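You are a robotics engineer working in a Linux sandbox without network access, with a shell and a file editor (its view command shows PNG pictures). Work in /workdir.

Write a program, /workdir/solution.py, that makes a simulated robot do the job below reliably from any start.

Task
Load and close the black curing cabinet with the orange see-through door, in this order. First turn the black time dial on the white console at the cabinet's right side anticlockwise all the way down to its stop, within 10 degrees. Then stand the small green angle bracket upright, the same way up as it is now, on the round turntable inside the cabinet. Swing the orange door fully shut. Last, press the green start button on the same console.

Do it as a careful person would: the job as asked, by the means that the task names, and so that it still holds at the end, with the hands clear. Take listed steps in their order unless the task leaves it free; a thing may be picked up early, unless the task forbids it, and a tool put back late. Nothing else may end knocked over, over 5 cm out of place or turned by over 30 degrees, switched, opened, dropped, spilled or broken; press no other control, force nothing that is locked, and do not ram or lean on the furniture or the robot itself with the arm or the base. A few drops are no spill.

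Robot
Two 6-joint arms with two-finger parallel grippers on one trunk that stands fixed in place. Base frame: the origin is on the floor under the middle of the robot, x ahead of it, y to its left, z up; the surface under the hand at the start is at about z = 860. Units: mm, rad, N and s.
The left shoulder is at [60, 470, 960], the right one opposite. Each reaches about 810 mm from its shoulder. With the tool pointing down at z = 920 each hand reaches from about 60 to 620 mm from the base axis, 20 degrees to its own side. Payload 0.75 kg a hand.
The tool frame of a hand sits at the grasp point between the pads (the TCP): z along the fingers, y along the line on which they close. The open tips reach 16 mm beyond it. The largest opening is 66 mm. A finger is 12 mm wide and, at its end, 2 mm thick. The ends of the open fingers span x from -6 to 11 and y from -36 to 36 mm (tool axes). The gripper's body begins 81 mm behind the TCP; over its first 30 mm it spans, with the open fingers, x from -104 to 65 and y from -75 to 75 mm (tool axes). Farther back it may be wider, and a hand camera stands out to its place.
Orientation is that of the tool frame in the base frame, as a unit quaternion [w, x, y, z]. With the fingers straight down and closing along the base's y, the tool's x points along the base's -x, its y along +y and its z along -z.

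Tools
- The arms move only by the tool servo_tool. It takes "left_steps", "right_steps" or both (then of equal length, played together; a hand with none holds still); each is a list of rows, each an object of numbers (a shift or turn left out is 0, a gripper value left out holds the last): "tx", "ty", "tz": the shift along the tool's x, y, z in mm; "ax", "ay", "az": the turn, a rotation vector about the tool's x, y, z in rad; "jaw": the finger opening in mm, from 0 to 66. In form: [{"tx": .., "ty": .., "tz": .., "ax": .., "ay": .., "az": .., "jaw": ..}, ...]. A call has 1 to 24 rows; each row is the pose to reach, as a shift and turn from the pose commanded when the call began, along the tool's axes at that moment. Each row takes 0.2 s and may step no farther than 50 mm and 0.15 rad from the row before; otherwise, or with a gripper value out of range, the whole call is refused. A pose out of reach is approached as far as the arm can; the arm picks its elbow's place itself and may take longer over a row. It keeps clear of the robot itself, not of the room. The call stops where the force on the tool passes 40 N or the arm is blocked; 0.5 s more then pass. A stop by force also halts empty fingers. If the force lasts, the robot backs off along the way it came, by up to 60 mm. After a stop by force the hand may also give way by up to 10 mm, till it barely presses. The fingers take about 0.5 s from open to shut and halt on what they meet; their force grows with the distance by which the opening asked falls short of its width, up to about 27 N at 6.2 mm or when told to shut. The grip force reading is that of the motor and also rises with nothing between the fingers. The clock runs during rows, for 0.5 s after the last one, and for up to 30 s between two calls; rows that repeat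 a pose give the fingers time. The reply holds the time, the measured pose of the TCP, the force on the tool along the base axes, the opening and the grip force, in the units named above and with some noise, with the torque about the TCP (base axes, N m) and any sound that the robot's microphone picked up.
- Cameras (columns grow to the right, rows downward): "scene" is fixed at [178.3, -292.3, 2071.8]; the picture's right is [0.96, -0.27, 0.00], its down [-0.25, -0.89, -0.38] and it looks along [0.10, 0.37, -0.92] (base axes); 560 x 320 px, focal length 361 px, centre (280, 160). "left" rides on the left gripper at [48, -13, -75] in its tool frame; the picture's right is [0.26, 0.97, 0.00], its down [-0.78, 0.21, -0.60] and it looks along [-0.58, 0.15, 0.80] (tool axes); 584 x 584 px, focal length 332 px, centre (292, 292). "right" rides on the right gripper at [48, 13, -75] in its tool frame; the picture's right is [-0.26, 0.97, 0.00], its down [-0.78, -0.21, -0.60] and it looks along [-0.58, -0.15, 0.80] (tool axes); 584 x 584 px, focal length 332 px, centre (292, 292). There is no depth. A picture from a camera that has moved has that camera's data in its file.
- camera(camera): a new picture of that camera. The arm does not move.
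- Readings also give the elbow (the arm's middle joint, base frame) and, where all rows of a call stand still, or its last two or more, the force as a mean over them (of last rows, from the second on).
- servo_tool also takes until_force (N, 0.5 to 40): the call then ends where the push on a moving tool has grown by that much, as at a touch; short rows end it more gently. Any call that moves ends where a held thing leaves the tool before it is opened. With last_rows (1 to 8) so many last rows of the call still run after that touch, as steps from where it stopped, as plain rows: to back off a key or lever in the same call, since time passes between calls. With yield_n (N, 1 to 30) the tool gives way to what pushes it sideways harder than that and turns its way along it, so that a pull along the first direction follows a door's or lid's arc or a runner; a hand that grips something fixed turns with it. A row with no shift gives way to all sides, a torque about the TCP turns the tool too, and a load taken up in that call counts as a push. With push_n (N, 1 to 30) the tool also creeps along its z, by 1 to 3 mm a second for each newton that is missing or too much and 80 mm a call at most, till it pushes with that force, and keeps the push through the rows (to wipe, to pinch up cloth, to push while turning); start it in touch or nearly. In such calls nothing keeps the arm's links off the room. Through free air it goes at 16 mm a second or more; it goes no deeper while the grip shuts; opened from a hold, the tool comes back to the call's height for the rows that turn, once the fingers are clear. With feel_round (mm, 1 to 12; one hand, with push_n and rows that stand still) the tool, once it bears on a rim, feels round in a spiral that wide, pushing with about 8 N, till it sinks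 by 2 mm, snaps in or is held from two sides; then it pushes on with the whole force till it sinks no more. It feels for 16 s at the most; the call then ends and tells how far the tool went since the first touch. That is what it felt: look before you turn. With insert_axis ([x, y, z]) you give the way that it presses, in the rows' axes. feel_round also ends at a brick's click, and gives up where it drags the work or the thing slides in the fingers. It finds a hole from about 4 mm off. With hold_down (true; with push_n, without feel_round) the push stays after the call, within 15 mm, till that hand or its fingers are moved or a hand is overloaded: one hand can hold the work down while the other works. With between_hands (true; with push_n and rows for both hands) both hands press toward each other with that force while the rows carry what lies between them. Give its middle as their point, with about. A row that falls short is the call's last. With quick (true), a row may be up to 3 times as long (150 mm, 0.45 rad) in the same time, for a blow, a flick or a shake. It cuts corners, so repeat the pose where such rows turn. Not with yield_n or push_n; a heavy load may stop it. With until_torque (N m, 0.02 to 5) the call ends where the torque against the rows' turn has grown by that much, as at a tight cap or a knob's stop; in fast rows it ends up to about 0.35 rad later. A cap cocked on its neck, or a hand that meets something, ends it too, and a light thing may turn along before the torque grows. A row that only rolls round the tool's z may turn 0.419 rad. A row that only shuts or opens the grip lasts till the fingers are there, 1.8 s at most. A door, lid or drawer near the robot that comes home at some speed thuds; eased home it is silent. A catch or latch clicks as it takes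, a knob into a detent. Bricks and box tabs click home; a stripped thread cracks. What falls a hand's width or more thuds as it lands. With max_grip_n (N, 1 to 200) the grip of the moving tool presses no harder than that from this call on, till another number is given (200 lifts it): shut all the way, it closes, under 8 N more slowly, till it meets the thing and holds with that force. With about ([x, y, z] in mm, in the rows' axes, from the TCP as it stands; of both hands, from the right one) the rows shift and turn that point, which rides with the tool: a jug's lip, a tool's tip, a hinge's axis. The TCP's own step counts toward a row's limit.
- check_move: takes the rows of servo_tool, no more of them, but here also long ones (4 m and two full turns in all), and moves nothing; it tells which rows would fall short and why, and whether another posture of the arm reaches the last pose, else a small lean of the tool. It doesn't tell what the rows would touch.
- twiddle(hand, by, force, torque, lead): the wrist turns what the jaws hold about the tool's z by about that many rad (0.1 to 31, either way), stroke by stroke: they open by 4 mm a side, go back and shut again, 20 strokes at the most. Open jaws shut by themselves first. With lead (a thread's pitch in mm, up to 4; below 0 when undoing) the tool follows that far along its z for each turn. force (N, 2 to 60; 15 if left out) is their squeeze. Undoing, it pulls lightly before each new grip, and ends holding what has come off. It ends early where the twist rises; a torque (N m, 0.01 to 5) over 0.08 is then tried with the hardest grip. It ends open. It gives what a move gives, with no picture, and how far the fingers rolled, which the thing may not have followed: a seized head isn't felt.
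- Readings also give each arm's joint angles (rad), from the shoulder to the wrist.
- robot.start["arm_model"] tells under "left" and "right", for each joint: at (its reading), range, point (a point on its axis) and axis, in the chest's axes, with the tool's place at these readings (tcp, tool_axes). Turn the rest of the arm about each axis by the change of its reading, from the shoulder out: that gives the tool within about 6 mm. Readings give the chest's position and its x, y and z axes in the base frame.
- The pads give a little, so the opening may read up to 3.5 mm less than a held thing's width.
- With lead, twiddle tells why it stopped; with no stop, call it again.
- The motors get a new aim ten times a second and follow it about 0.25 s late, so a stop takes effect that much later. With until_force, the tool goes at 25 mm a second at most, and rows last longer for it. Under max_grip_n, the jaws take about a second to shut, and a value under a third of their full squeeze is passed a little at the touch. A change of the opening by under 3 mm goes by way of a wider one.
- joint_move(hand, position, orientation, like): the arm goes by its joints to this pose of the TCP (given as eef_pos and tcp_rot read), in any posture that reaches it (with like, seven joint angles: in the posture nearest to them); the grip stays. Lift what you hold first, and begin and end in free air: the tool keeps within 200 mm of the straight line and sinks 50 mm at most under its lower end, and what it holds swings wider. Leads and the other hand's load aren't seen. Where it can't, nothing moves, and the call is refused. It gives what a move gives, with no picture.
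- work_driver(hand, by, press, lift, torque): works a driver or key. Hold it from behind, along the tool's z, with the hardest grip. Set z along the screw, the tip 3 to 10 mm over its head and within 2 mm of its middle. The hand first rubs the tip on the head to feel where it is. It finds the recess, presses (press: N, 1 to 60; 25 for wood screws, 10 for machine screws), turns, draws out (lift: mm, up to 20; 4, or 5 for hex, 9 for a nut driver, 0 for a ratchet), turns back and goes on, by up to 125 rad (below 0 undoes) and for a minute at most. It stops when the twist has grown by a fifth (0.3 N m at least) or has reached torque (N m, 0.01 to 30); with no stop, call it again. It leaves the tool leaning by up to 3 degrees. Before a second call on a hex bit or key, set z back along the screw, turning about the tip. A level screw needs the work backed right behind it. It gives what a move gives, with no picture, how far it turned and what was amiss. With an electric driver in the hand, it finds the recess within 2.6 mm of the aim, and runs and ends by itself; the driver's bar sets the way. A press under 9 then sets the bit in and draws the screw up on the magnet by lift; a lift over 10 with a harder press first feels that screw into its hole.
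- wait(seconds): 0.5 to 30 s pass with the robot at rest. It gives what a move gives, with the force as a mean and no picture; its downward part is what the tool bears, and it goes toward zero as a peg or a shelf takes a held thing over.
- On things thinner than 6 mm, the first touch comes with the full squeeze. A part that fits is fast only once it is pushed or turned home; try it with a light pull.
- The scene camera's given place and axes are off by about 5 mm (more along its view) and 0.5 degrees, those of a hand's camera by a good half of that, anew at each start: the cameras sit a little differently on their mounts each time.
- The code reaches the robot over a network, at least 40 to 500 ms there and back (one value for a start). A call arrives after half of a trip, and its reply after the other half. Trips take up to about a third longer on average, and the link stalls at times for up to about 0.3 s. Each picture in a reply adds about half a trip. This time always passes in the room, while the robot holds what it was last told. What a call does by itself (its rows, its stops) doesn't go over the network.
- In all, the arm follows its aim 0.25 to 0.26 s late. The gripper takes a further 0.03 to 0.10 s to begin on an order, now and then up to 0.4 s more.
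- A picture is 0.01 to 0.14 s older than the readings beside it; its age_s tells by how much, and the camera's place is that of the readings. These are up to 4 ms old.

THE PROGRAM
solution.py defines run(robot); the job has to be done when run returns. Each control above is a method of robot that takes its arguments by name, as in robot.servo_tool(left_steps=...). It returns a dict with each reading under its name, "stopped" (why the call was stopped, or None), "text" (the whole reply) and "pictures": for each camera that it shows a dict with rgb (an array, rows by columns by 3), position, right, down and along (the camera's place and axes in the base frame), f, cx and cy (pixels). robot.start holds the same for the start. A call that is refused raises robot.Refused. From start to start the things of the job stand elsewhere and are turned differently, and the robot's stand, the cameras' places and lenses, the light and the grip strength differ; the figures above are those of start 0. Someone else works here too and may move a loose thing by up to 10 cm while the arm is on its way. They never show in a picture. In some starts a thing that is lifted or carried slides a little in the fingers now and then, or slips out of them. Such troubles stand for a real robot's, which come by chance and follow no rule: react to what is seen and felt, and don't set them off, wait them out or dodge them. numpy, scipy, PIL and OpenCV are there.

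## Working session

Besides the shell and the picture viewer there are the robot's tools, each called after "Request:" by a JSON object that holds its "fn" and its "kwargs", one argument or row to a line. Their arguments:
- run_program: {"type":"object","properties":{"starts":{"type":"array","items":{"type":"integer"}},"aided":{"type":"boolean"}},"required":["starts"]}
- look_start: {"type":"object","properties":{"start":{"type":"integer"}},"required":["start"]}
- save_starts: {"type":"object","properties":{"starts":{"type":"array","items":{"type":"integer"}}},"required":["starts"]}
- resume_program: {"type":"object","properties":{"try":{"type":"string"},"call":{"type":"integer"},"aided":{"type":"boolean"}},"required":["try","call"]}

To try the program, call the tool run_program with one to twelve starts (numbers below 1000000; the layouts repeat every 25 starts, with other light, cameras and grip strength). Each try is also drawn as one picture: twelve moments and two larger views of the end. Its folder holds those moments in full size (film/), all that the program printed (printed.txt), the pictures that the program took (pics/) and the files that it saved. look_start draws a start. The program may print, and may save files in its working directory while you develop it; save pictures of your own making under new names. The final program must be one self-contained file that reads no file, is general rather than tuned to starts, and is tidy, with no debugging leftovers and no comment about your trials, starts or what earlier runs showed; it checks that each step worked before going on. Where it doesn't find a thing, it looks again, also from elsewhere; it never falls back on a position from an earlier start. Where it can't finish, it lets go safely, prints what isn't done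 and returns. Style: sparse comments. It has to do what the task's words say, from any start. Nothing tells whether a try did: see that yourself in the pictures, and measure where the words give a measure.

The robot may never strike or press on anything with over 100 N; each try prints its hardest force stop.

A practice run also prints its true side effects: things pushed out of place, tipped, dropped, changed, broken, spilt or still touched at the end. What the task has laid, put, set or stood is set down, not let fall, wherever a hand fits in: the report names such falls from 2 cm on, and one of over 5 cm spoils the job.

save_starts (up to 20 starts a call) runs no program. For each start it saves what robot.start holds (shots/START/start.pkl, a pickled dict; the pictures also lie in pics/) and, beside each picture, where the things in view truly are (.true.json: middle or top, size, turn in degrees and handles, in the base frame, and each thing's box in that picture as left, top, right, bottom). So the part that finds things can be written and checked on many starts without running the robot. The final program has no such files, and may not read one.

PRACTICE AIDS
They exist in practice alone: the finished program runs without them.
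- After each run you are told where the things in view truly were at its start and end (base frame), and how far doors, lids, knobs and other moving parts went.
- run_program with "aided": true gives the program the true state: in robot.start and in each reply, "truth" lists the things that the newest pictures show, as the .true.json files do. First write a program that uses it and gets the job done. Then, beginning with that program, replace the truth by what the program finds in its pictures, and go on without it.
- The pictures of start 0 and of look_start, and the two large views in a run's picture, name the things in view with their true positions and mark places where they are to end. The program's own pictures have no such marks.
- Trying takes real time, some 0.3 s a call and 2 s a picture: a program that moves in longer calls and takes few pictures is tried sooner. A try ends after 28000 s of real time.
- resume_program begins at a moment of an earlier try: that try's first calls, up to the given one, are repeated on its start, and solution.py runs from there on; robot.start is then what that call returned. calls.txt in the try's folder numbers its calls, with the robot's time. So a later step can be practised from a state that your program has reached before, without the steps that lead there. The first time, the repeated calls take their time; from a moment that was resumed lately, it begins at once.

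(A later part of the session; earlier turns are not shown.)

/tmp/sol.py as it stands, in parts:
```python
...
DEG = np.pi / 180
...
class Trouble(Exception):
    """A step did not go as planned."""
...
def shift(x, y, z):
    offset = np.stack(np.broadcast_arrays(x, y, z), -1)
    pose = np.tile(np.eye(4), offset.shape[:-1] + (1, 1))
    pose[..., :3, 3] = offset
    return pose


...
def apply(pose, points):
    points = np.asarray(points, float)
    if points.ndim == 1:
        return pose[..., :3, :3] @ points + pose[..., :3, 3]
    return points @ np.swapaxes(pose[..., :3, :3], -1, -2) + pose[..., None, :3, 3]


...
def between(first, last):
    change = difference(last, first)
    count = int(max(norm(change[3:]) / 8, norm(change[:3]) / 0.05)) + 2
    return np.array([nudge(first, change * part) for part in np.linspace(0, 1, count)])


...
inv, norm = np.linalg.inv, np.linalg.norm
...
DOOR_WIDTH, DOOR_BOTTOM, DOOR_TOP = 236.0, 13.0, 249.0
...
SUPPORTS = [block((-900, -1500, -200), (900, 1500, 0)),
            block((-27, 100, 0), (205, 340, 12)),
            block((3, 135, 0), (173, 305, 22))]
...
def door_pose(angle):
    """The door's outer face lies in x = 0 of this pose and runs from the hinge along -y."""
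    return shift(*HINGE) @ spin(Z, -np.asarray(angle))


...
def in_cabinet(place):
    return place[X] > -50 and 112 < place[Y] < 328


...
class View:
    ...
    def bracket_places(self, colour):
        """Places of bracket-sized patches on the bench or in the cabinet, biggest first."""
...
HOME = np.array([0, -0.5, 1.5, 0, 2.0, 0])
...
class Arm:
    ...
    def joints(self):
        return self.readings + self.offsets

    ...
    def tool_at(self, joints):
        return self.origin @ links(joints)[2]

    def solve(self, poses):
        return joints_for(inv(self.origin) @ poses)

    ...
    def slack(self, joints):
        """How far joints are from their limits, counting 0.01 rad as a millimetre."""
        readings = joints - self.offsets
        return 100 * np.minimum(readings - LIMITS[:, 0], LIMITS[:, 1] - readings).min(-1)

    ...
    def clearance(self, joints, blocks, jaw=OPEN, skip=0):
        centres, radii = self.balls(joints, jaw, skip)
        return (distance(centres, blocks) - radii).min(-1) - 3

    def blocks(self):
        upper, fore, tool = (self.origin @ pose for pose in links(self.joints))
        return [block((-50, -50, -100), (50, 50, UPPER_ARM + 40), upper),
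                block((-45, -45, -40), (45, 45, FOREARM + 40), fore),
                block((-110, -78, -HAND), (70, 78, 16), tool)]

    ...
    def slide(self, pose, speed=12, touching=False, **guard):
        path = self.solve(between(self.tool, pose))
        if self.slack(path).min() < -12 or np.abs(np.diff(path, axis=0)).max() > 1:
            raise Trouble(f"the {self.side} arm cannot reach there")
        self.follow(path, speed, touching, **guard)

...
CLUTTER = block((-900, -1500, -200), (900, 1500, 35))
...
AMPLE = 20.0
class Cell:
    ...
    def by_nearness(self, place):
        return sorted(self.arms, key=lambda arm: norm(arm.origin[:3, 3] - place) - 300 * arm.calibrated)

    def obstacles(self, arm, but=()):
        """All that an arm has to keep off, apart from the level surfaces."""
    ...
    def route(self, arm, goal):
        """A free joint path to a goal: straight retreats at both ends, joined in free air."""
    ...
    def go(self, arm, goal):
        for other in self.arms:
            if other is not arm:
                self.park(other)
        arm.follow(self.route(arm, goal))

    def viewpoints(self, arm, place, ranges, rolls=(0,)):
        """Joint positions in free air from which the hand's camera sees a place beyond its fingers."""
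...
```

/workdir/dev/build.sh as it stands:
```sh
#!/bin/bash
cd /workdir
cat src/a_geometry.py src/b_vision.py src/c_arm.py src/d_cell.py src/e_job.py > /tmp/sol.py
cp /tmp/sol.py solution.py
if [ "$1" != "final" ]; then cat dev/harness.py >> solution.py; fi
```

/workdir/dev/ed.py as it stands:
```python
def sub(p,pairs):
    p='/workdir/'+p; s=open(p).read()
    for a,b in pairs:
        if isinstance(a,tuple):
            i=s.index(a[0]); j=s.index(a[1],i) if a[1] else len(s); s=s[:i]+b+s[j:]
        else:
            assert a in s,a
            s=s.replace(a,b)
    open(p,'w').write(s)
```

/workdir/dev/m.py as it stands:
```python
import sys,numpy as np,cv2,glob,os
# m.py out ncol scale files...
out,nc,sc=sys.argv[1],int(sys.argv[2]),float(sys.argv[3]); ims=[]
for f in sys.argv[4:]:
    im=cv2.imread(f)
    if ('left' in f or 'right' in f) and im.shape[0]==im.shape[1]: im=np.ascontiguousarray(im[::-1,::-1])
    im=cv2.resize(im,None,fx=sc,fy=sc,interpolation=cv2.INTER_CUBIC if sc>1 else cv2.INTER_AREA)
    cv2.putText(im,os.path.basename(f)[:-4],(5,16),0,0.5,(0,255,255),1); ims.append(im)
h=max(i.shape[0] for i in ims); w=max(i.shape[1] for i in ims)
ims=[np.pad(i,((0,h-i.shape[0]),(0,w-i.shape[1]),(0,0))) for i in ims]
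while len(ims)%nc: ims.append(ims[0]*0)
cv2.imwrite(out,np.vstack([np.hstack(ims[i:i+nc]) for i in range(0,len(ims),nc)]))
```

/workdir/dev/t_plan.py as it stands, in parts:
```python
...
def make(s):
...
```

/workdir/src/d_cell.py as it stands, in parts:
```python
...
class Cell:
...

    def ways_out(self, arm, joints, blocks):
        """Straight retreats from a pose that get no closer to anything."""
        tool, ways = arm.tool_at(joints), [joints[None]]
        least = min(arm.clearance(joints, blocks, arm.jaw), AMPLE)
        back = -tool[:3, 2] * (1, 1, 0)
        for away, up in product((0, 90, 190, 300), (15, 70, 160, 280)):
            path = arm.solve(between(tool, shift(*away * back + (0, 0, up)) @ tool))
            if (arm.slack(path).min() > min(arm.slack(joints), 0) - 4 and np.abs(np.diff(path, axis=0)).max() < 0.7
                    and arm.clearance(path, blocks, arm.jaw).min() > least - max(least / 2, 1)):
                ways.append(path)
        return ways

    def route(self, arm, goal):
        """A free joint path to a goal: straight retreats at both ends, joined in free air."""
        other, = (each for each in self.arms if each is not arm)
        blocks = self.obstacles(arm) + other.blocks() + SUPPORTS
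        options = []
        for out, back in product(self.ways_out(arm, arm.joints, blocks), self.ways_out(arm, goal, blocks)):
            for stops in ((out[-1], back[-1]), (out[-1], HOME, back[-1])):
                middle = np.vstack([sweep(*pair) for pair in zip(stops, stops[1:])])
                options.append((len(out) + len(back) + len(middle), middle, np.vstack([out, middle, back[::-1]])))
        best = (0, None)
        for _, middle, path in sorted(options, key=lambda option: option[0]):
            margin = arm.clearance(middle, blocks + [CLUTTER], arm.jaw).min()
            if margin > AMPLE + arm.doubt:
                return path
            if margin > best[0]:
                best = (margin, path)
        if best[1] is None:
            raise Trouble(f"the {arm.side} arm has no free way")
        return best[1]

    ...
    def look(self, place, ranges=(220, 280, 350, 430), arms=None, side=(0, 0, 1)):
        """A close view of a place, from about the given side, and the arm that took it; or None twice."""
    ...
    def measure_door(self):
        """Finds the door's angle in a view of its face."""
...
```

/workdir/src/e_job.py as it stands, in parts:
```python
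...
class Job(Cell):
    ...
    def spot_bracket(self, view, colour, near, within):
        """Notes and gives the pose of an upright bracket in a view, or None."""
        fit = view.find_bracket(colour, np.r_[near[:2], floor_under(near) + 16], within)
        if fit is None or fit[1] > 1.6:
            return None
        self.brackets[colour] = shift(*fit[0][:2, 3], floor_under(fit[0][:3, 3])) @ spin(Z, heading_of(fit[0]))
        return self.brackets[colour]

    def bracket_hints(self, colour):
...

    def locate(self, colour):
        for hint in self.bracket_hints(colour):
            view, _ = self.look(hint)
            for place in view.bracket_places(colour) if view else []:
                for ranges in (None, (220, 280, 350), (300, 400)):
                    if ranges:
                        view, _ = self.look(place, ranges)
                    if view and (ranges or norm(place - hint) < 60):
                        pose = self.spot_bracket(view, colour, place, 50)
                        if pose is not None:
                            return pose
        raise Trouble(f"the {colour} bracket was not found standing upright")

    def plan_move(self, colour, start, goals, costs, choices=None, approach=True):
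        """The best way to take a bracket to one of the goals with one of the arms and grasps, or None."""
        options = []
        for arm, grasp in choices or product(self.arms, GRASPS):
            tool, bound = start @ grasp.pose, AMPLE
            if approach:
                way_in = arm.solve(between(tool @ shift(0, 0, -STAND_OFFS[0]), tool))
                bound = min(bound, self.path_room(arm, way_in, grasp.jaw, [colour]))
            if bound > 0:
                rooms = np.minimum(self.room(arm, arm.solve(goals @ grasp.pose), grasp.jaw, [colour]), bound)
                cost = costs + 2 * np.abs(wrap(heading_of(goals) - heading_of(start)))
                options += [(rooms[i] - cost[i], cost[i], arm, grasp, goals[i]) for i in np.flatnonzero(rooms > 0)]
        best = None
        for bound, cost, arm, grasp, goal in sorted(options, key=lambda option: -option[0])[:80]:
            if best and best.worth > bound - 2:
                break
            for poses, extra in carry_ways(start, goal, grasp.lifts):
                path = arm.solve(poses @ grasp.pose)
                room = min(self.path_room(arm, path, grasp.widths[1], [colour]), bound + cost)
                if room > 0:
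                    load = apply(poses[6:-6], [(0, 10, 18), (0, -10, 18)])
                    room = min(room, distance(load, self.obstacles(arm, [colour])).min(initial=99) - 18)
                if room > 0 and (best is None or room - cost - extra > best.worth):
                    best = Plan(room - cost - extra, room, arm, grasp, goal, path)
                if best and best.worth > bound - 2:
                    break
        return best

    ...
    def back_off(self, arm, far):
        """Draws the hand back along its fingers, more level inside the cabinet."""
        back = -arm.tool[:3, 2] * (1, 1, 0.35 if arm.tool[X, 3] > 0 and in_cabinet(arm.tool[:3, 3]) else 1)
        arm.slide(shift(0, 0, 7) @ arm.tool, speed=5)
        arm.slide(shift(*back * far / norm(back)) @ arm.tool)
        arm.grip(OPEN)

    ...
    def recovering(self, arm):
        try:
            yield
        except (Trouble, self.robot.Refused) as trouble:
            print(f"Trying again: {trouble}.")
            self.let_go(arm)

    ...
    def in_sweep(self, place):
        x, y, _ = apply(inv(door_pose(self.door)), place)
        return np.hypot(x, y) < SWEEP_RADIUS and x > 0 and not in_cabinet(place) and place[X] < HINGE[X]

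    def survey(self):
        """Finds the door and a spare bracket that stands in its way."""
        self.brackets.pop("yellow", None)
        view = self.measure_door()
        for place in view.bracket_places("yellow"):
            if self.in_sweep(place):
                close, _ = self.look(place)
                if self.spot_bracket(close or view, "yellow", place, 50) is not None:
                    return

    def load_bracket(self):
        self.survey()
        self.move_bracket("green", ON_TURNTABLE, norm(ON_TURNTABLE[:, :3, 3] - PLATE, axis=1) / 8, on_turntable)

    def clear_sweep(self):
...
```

```bash
cd /workdir; python dev/sum.py 010; tail -12 runs/010_start0/log.txt | cut -c1-200;  tail -12 runs/010_start6/log.txt | cut -c1-200; grep -n "load_bracket" -A14 runs/010_start21/log.txt | cut -c1-200; python dev/m.py /tmp/a.png 3 0.8 $(ls runs/010_start21/pics/*left.png | sed -n '11,16p')
```

```text
010_start0 {'l': ['539.1', '33.9', '859.8', '0.85'], 'r': ['550.7', '40.8', '859.', '0.90']} Fmax31 
   | dial50.4 w9.0 dial-49.1 | door99.0 (-144,315 h-5 m0.53) (-86,-231 h-53 m0.38) 
   Pr16.6 grasp[2] goal[-140. -60. 0.] h-30.0 (-87,-234 h-53 m0.42) 
   Pr16.6 grasp[2] goal[-140. -60. 0.] h-30.0 (-87,-235 h-53 m0.21) (-87,-235 h-53 m0.15) w49.1 H0.19/0.5 (-142,-59 h-30 m0.21) 
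   Pl16.6 grasp[0] goal[ 76. 220. 22.] h0.0 (-141,-56 h-29 m0.22) (-140,-57 h-30 m0.19) w49.4 H0.24/0.7 (79,218 h1 m0.47) | 
   !measure_door: Trouble the left arm has no free way 
   !shut_door: Trouble the left arm has no free way
010_start21 {'r': ['637.2', '-58.8', '858.3', '0.93'], 'l': ['641.3', '-59.', '857.3', '0.87']} Fmax36 
   | dial49.9 w8.9 dial-47.6 | door101.0 (-144,298 h-4 m0.49) (-96,-271 h-128 m0.33) 
   Pr9.4 grasp[5] goal[-140. 130. 0.] h-150.0 (-95,-270 h-128 m0.23) (-95,-270 h-129 m0.17) w48.9 H0.25/1.3 (-140,129 h-150 m0.18) 
   Pl9.4 grasp[4] goal[ 58. 206. 22.] h180.0 (-140,131 h-150 m0.31) 
   Pl9.8 grasp[4] goal[ 58. 206. 22.] h180.0 (-139,132 h-150 m0.23) (-140,131 h-149 m0.25) w49.2 H0.22/1.1 (59,207 h-177 m0.42) | door100.5 dial-47.6 
   !follow: Trouble the left arm stopped: stopped in row 14 (left hand): the force on the tool passed its limit at 47 N (the readings door10.0 
   !follow: Trouble the left arm stopped: stopped in row 6 (left hand): the force on the tool passed its limit at 60 N (the readings  door9.0 
   !follow: Trouble the left arm stopped: stopped in row 5 (left hand): the force on the tool passed its limit at 59 N (the readings  door9.0 
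   !follow: Trouble the left arm stopped: stopped in row 5 (left hand): the force on the tool passed its limit at 63 N (the readings  door8.5 
   !follow: Trouble the left arm stopped: stopped in row 5 (left hand): the force on the tool passed its limit at 54 N (the readings  door9.0 
   !follow: Trouble the left arm stopped: stopped in row 5 (left hand): the force on the tool passed its limit at 61 N (the readings  door8.5 
   !follow: Trouble the left arm stopped: stopped in row 5 (left hand): the force on the tool passed its limit at 73 N (the readings  door8.5 
   !shut_door: Trouble the door did not stay shut
010_start4 {'r': ['528.7', '-304.8', '859.5', '0.85']} Fmax32 
   | dial50.0 w8.9 dial-49.0 | door100.5 (-148,292 h-5 m0.57) (-176,-86 h148 m0.42) 
   Pr16.1 grasp[4] goal[ 88. 220. 22.] h180.0 (-179,-84 h147 m0.17) (-179,-84 h148 m0.18) w49.2 H0.12/0.6 (86,220 h176 m0.24) | door100.0 (-150,292 h-5 m0.29) (-150,292 h-5 m0.36) 
   Pr20.0 grasp[8] goal[-149.9 227.3 0. ] h-5.0 (-148,291 h-5 m0.40) (-148,291 h-5 m0.32) w35.3 (-146,230 h-5 m0.38) 
   Pr20.0 grasp[0] goal[-140. 65. 0.] h0.0 (-152,233 h-5 m0.19) (-151,233 h-5 m0.21) w49.0 H0.40/0.4 (-141,65 h1 m0.16) dial-49.6 door27.5 door0.0 dial-50.0 c0.2 | (-138,65 h2 m0.41) 
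   Pr20.0 grasp[0] goal[-148.4 290.9 0. ] h-5.4 (-140,65 h1 m0.24) (-140,65 h1 m0.21) w49.0 H0.69/2.6 (-148,289 h-6 m0.22) | 
   !follow: Trouble the right arm stopped: stopped in row 9 (right hand): the force on the tool changed by as much as was asked; the  dial-49.3 c0.44 |
010_start6 {'r': ['584.2', '-356.5', '857.8', '0.82']} Fmax27 
   | dial50.4 w8.8 dial-49.3 | door100.5 (-86,-156 h-30 m0.27) 
   Pr16.6 grasp[0] goal[ 76. 220. 22.] h0.0 (-83,-157 h-30 m0.18) (-83,-156 h-30 m0.20) w49.4 H0.25/1.4 (76,218 h-2 m0.12) | 
   !measure_door: Trouble the right arm has no free way 
   !shut_door: Trouble the right arm has no free way
follow [0.0s] #80 l t154.6 tcp[ 81. 218.  49.] e[ 0.9 -1.7  1.8] 0.4d F[ 4 -2  7] w49.4 q[ -48   53  155   88   44 -116]  
follow [0.0s] #81 l t155.7 tcp[ 81. 218.  49.] e[ 1.2 -1.8  2.2] 0.6d F[12 -6  8] w49.4 q[ -48   53  155   90   44 -118]  
follow [0.0s] #82 l t156.8 tcp[ 80. 219.  48.] e[ 0.8 -1.3  2.4] 0.6d F[ 4 -1  6] w49.4 q[ -48   53  155   91   43 -119]  
view [0.1s] #84 left share0.93 dm[ 1.   1.  -2.5]
follow [0.0s] #85 l t161.1 tcp[ 77. 223.  55.] e[-0.2  0.5  3.8] 0.3d F[ 0  1 -9] w66.0 q[ -48   51  156   88   45 -116]  
follow [0.0s] #86 l t163.2 tcp[  9. 224.  74.] e[-1.4  1.  -2.1] 0.4d F[14 -6 -5] w66.0 q[ -56   31  182  102   47 -137]  
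grip [0.0s] #87 l 66.0 -> 66.0 F0.0
view [0.1s] #88 left share0.93 dm[ 1.   1.  -2.5]
find_bracket [0.1s] green [ 79.1 218.4  23.3] h1.1 tilt0.0 miss0.47
load_bracket [6.1s] DONE #88
  !measure_door: Trouble the left arm has no free way
  !shut_door: Trouble the left arm has no free way
check_hold [0.0s] 0.25213010170199746 [ 75.  220.2  34.6] h-0.2 tilt1.4
follow [0.0s] #44 r t81.3 tcp[ 81. 219.  50.] e[-0.2 -1.1 -0.9] 0.5d F[-11  -7   2] w49.4 q[ 62  91  82 -61  82  92]  
follow [0.0s] #45 r t82.4 tcp[ 81. 219.  44.] e[-0.3 -1.3 -3. ] 0.5d F[10 10  8] w49.4 q[ 62  92  83 -61  81  92]  
view [0.0s] #47 right share0.98 dm[ 5.2  5.1 -5.9]
follow [0.0s] #48 r t86.4 tcp[ 81. 217.  53.] e[1.1 1.  5.6] 0.6d F[ 5  3 -7] w66.2 q[ 62  91  82 -60  83  90]  
follow [0.0s] #49 r t88.5 tcp[ 14. 218.  74.] e[-1.1  0.4 -2.7] 0.5d F[17 16 -1] w66.2 q[ 70  66 120 -72  77 110]  
grip [0.0s] #50 r 66.0 -> 66.2 F0.1
view [0.0s] #51 right share0.98 dm[ 5.2  5.1 -5.9]
find_bracket [0.1s] green [ 75.5 218.2  22. ] h-2.0 tilt0.0 miss0.12
load_bracket [1.2s] DONE #51
  !measure_door: Trouble the right arm has no free way
  !shut_door: Trouble the right arm has no free way
113:load_bracket [5.1s] DONE #86
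114-follow [0.0s] #88 l t171.8 tcp[-222.  469.  358.] e[ 0.3  1.5 -0.2] 0.4d F[16 -2 15] w66.0 q[ -4   7  97 -25 198 100]  
115-view [0.0s] #89 left share0.97 dm[-5.2 -0.2 -0.4]
116-measure_door [0.2s] 100.5
117-follow [0.0s] #90 l t175.3 tcp[-388.  531.  358.] e[ 2.7  1.5 -0.9] 0.5d F[ 8 -1  9] w66.0 q[  0 -50 150   0 199   0]  
118-follow [0.0s] #91 r t180.5 tcp[-84.  -6. 168.] e[-2.4 -0.4 -1.3] 0.4d F[-16 -18  -4] w66.1 q[ 84  65  91 -59 105  92]  
119-view [0.1s] #92 right share0.93 dm[-2.2  1.1  3.3]
120-learn [0.1s] True cab[637.2 -58.8 858.3] h0.0 tilt0.0 off[-0.  -0.2  0.3  0.3  1.1 -3.1] res[-0.2  0.  -0.1]
121-read_console [0.2s] -47.6 hidden0.09
122-follow [0.0s] #93 r t186.6 tcp[-386. -413.  357.] e[ 1.8 -1.7 -1.5] 0.3d F[10  0 10] w66.1 q[ -1 -50 151   1 199  -1]  
123-follow [0.0s] #94 l t191.4 tcp[-147.  399.  217.] e[-1.3  0.3  0.6] 0.7d F[-19   0  -6] w0.2 q[  2  49 105 -82 192 184]  
124-  !follow: Trouble the left arm stopped: stopped in row 14 (left hand): the force on the tool passed its limit at 47 N (the readings are from after the stop); the commanded pose is now the measure
125-resync [0.0s] left
126-follow [0.0s] #98 l t200.8 tcp[-73. 218. 215.] e[-1.5  0.8 -8.1] 1.4d F[-20  16  -9] w0.2 q[-69  38 121  55  89 -77]  
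127-follow [0.0s] #99 l t202.5 tcp[-107.  221.  250.] e[-0.2 -0.6  4.9] 1.0d F[ 16 -12   5] w0.2 q[-73  27 128  56  94 -79]  
```

View /tmp/a.png

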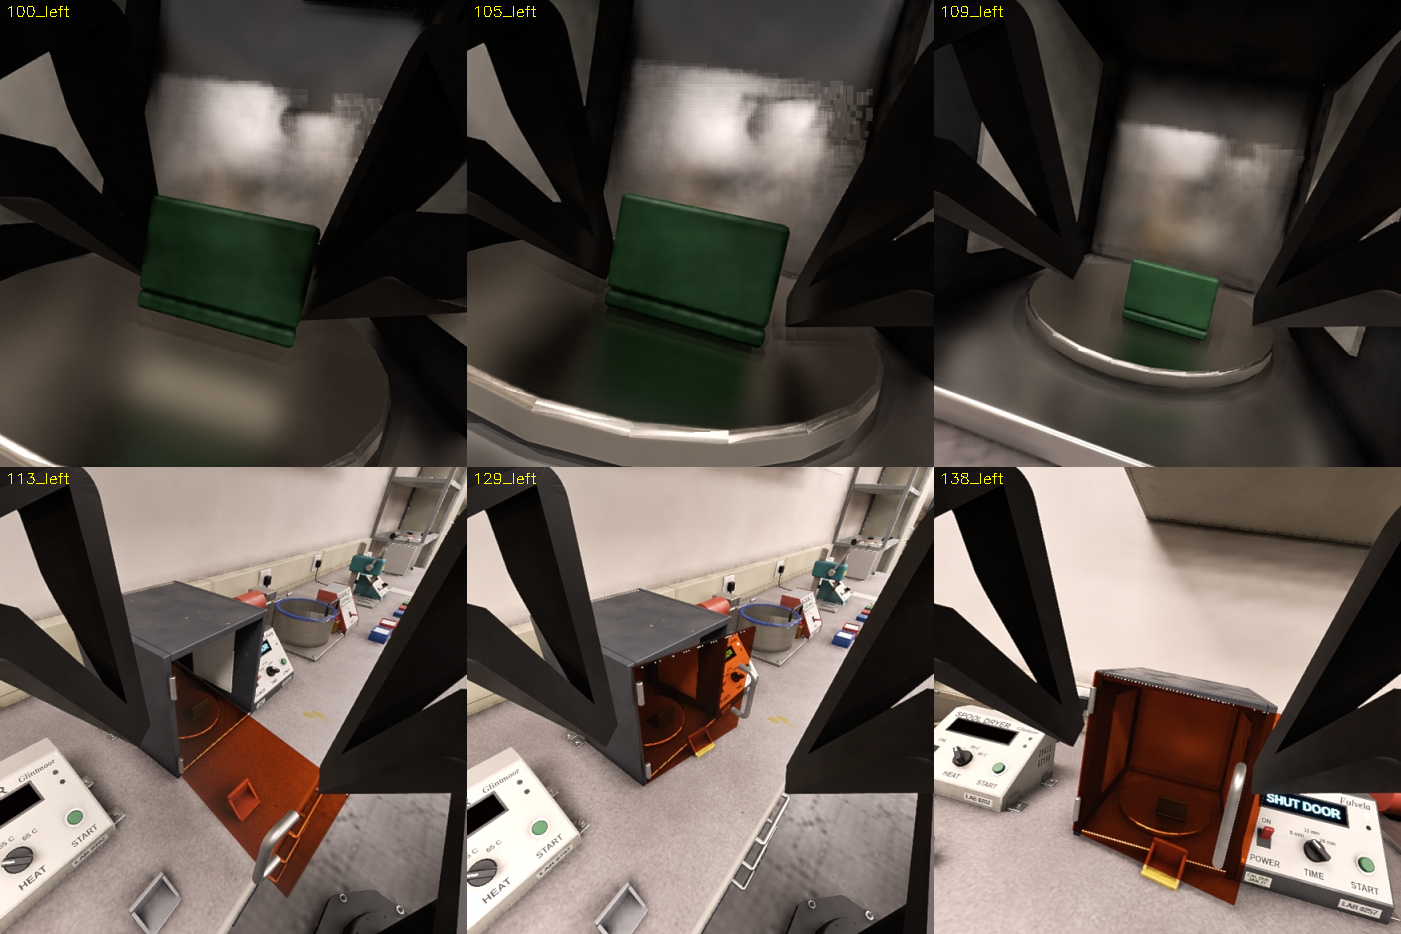

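```bash
cd /workdir; cat > /tmp/t3.py <<'E'
import sys; sys.path.insert(0,'dev')
from t_plan import *
for s,k,q in ((0,1,[-56,31,182,102,47,-137]),(6,0,[70,66,120,-72,77,110])):
  j,D=make(s); j.brackets={'green':shift(76,218,22)}; arm=j.arms[k]; arm.calibrated=True; arm.readings=np.array(q)/100
  print(arm.tool[:3,3], arm.tool[:3,2]*100)
  other=j.arms[1-k]; blocks=j.obstacles(arm)+other.blocks()+SUPPORTS
  tool=arm.tool; least=min(arm.clearance(arm.joints,blocks),AMPLE); print('least',least, arm.slack(arm.joints))
  back=-tool[:3,2]*(1,1,0)
  for away,up in product((0,90,190,300),(15,70,160)):
    path=arm.solve(between(tool,shift(*away*back+(0,0,up))@tool))
    print(away,up,'%.0f %.2f %.0f end %.0f'%(arm.slack(path).min(),np.abs(np.diff(path,axis=0)).max(),arm.clearance(path,blocks).min(),arm.clearance(path[-1],blocks+[CLUTTER])))
  for g in (100,):
    place, normal = apply(door_pose(g*DEG), (0, -130, 120)), door_pose(g*DEG)[:3, 0]
    a=j.by_nearness(place)[0]; print(a.side,len(j.viewpoints(a,place,(350,410,470))))
  try: print(len(j.route(arm,HOME)))
  except Trouble as e: print(e)
E
python /tmp/t3.py
```

```text
[  7.  214.4  73.6] [ 73.9  -0.8 -67.4]
least 2.390228271484375 24.999999999999996
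0 15 25 0.04 -13 end -13
0 70 25 0.04 -30 end -5
0 160 25 0.04 -30 end -15
90 15 25 0.03 -1 end 27
90 70 25 0.02 -16 end 30
90 160 25 0.03 -27 end 23
190 15 25 0.03 1 end 35
190 70 25 0.02 -6 end 63
190 160 25 0.02 -18 end 70
300 15 25 0.03 2 end 35
300 70 25 0.03 -3 end 77
300 160 25 0.03 -11 end 83
left 23
the left arm has no free way
[  6.3 223.5  73.5] [ 70.8  -0.4 -70.6]
least 1.559844970703125 50.99999999999999
0 15 51 0.02 -13 end -13
0 70 51 0.02 -30 end -8
0 160 18 0.05 -30 end -15
90 15 51 0.03 -3 end 19
90 70 51 0.02 -21 end 24
90 160 51 0.02 -30 end 21
190 15 51 0.04 -0 end 35
190 70 51 0.03 -10 end 54
190 160 51 0.02 -22 end 62
300 15 51 0.04 0 end 35
300 70 51 0.03 -5 end 67
300 160 51 0.02 -15 end 74
right 35
the right arm has no free way
```

```bash
cd /workdir; cat > /tmp/e1.py <<'E'
import sys; sys.path.insert(0,'dev')
from ed import sub
sub('src/d_cell.py',[
(('    def ways_out','    def route'),'''    def ways_out(self, arm, joints, blocks):
        """Retreats from a pose that get little closer to anything; from under the cabinet's roof they start level."""
        tool, ways = arm.tool_at(joints), [joints[None]]
        least = min(arm.clearance(joints, blocks, arm.jaw), AMPLE)
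        back = -tool[:3, 2] * (1, 1, 0)
        roofed = in_cabinet(tool[:3, 3]) and tool[Z, 3] < DOOR_TOP
        for away, up in product((0, 90, 190, 300), (15, 70, 160, 280)):
            corner = shift(*0.7 * roofed * away * back) @ tool
            path = arm.solve(np.vstack([between(tool, corner), between(corner, shift(*away * back + (0, 0, up)) @ tool)]))
            if (arm.slack(path).min() > min(arm.slack(joints), 0) - 4 and np.abs(np.diff(path, axis=0)).max() < 0.7
                    and arm.clearance(path, blocks, arm.jaw).min() > least - max(least / 2, 3)):
                ways.append(path)
        return ways

'''),
])
sub('src/e_job.py',[
('''        """Draws the hand back along its fingers, more level inside the cabinet."""
        back = -arm.tool[:3, 2] * (1, 1, 0.35 if arm.tool[X, 3] > 0 and in_cabinet(arm.tool[:3, 3]) else 1)
        arm.slide(shift(0, 0, 7) @ arm.tool, speed=5)
''','''        """Draws the hand back along its fingers, but level under the cabinet's roof."""
        back = -arm.tool[:3, 2] * (1, 1, 0 if arm.tool[X, 3] > 0 and in_cabinet(arm.tool[:3, 3]) else 1)
        arm.slide(shift(0, 0, 5) @ arm.tool, speed=5)
'''),
(('    def survey','    def load_bracket'),'''    def survey(self):
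        """Finds a spare bracket that stands in the door's way, looking from the door's inner side."""
        self.brackets.pop("yellow", None)
        for part in (0.7, 0.3):
            if self.door * part > 15 * DEG:
                door = door_pose(self.door * part)
                view, _ = self.look(apply(door, (0, -150, 16)), (330, 400, 470), side=door[:3, 0] * 0.4 + (0, 0, 0.9))
                if any(self.in_sweep(place) and self.inspect("yellow", place) is not None
                       for place in (view.bracket_places("yellow") if view else [])):
                    return

'''),
(('    def locate','    def plan_move'),'''    def inspect(self, colour, place):
        for ranges in ((220, 280, 350), (300, 400)):
            view, _ = self.look(place, ranges)
            pose = view and self.spot_bracket(view, colour, place, 50)
            if pose is not None:
                return pose
        return None

    def locate(self, colour):
        for hint in self.bracket_hints(colour):
            view, _ = self.look(hint)
            for place in view.bracket_places(colour) if view else []:
                pose = self.spot_bracket(view, colour, place, 50) if norm(place - hint) < 60 else None
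                pose = self.inspect(colour, place) if pose is None else pose
                if pose is not None:
                    return pose
        raise Trouble(f"the {colour} bracket was not found standing upright")

'''),
('''    def load_bracket(self):
        self.survey()
''','''    def load_bracket(self):
        self.measure_door()
        self.survey()
'''),
('''        self.survey()
        if "yellow" in self.brackets and self''','''        self.measure_door()
        self.survey()
        if "yellow" in self.brackets and self'''),
])
E
python /tmp/e1.py; sed -n '/def shut_door/,/def press_start/p' src/e_job.py; grep -n "press\|put_back" -B1 -A12 runs/010_start4/log.txt | tail -32 | cut -c1-190
```

```text
    def shut_door(self):
        self.clear_sweep()
        reader = self.by_nearness(CONSOLE)[0]
        _, while_open = self.read_console(reader)
        overrun = 2
        for _ in range(7):
            pushes = [(arm, *push) for arm in self.arms for push in self.door_pushes(arm, overrun)]
            if not pushes:
                waiting = [arm for arm in self.arms if not arm.calibrated]
                if not waiting:
                    raise Trouble("the door is out of reach")
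                self.calibrate(waiting[0])
                continue
            arm, end, _, path = max(pushes, key=lambda push: push[2] + (100 if push[1] < 0 else -push[1] / DEG))
            with self.recovering(arm):
                arm.jaw = 0.0
                self.go(arm, path[0])
                arm.follow(path, speed=11, touching=True)
                self.door = max(end, 0)
                outward = -door_pose(self.door)[:3, 0] - arm.tool[:3, 2]
                arm.slide(shift(*outward * 25) @ arm.tool)
            self.measure_door()
            if end < 0 and self.door < 3 * DEG:
                self.door = 0.0
                _, self.display = self.read_console(reader)
                if not same_text(self.display, while_open):
                    return
            overrun += 3 * (end < 0)
        raise Trouble("the door did not stay shut")

    def press_start(self):
162-find_bracket [0.1s] yellow [-148.2  288.7   -0.2] h-6.0 tilt0.0 miss0.22
163:put_back [1.1s] DONE #123
164-follow [0.0s] #124 r t210.1 tcp[-38. -69. 100.] e[-0.1 -1.5 -0.9] 0.3d F[-14  -3  -2] w0.0 q[ 30   0 207 -41  47  61]  
165-follow [0.0s] #125 r t211.2 tcp[-24. -68.  89.] e[-0.5 -0.8  0.3] 0.4d F[-13  -4   1] w0.0 q[ 29   6 204 -42  45  61]  
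166-follow [0.0s] #126 r t212.6 tcp[-15. -68.  81.] e[ 0.2 -0.1 -0.1] 0.4d F[-13  -4   1] w0.0 q[ 29   9 202 -44  43  63]  
167-  !follow: Trouble the right arm stopped: stopped in row 9 (right hand): the force on the tool changed by as much as was asked; the commanded pose now lies on the row's line, as far alon
168-resync [0.0s] right
169-follow [0.0s] #129 r t217.3 tcp[-39. -68. 100.] e[-0.9 -0.3 -0.6] 0.7d F[15  4 -4] w0.0 q[ 31   0 207 -43  48  63]  ['heard: click']
170-follow [0.0s] #130 r t218.9 tcp[-76.  -9. 167.] e[ 1.3 -1.6  1.3] 0.5d F[13  5  1] w66.1 q[ 53 -17 208 -62  59  88]  
171-view [0.1s] #131 right share0.85 dm[-1.9  3.3 -2.1]
172-learn [0.1s] True cab[ 528.7 -304.8  859.5] h0.1 tilt0.0 off[-0.3  0.1 -0.3  2.   4.  -2.1] res[-0.5  0.1 -0.6]
173-read_console [0.2s] -49.3 hidden0.14
174-corr 0.44
175:press_start [0.3s] DONE #131
176-follow [0.0s] #132 r t222.7 tcp[-279. -164.  355.] e[ 0.8  1.4 -1.7] 0.1d F[ 1  2 -9] w66.1 q[  1 -50 151   0 199   1]  
```

```bash
cd /workdir; cat > /tmp/e1.py <<'E'
import sys; sys.path.insert(0,'dev')
from ed import sub
sub('src/e_job.py',[
('''            with self.recovering(arm):
                arm.jaw = 0.0
                self.go(arm, path[0])
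''','''            before = self.door
            with self.recovering(arm):
                arm.jaw = 0.0
                self.go(arm, path[0])
'''),
('''            if end < 0 and self.door < 3 * DEG:
''','''            if self.door > max(before - 4 * DEG, 3 * DEG):
                raise Trouble("the door is blocked")
            if end < 0 and self.door < 3 * DEG:
'''),
])
E
python /tmp/e1.py; dev/build.sh; python dev/t_plan.py 0 21
```

```text
0 [542.  40.] dial l 10 | r w17 g2 (-140,-60,-30) l w17 g0 (76,220,0) |Y l w20 g9 (-147,248,-5) |Y l w20 g2 (-140,65,0) |door l-1(29) |Y l w9 g2 (-147,313,-5) 2.0s
21 [642. -60.] dial r 6 | r w7 g5 (-140,130,-150) l w7 g4 (58,206,180) |Y l w20 g16 (-147,239,-5) |Y l w20 g0 (-140,65,0) |door l-1(26) |Y l w19 g1 (-147,304,-5) 1.9s
```

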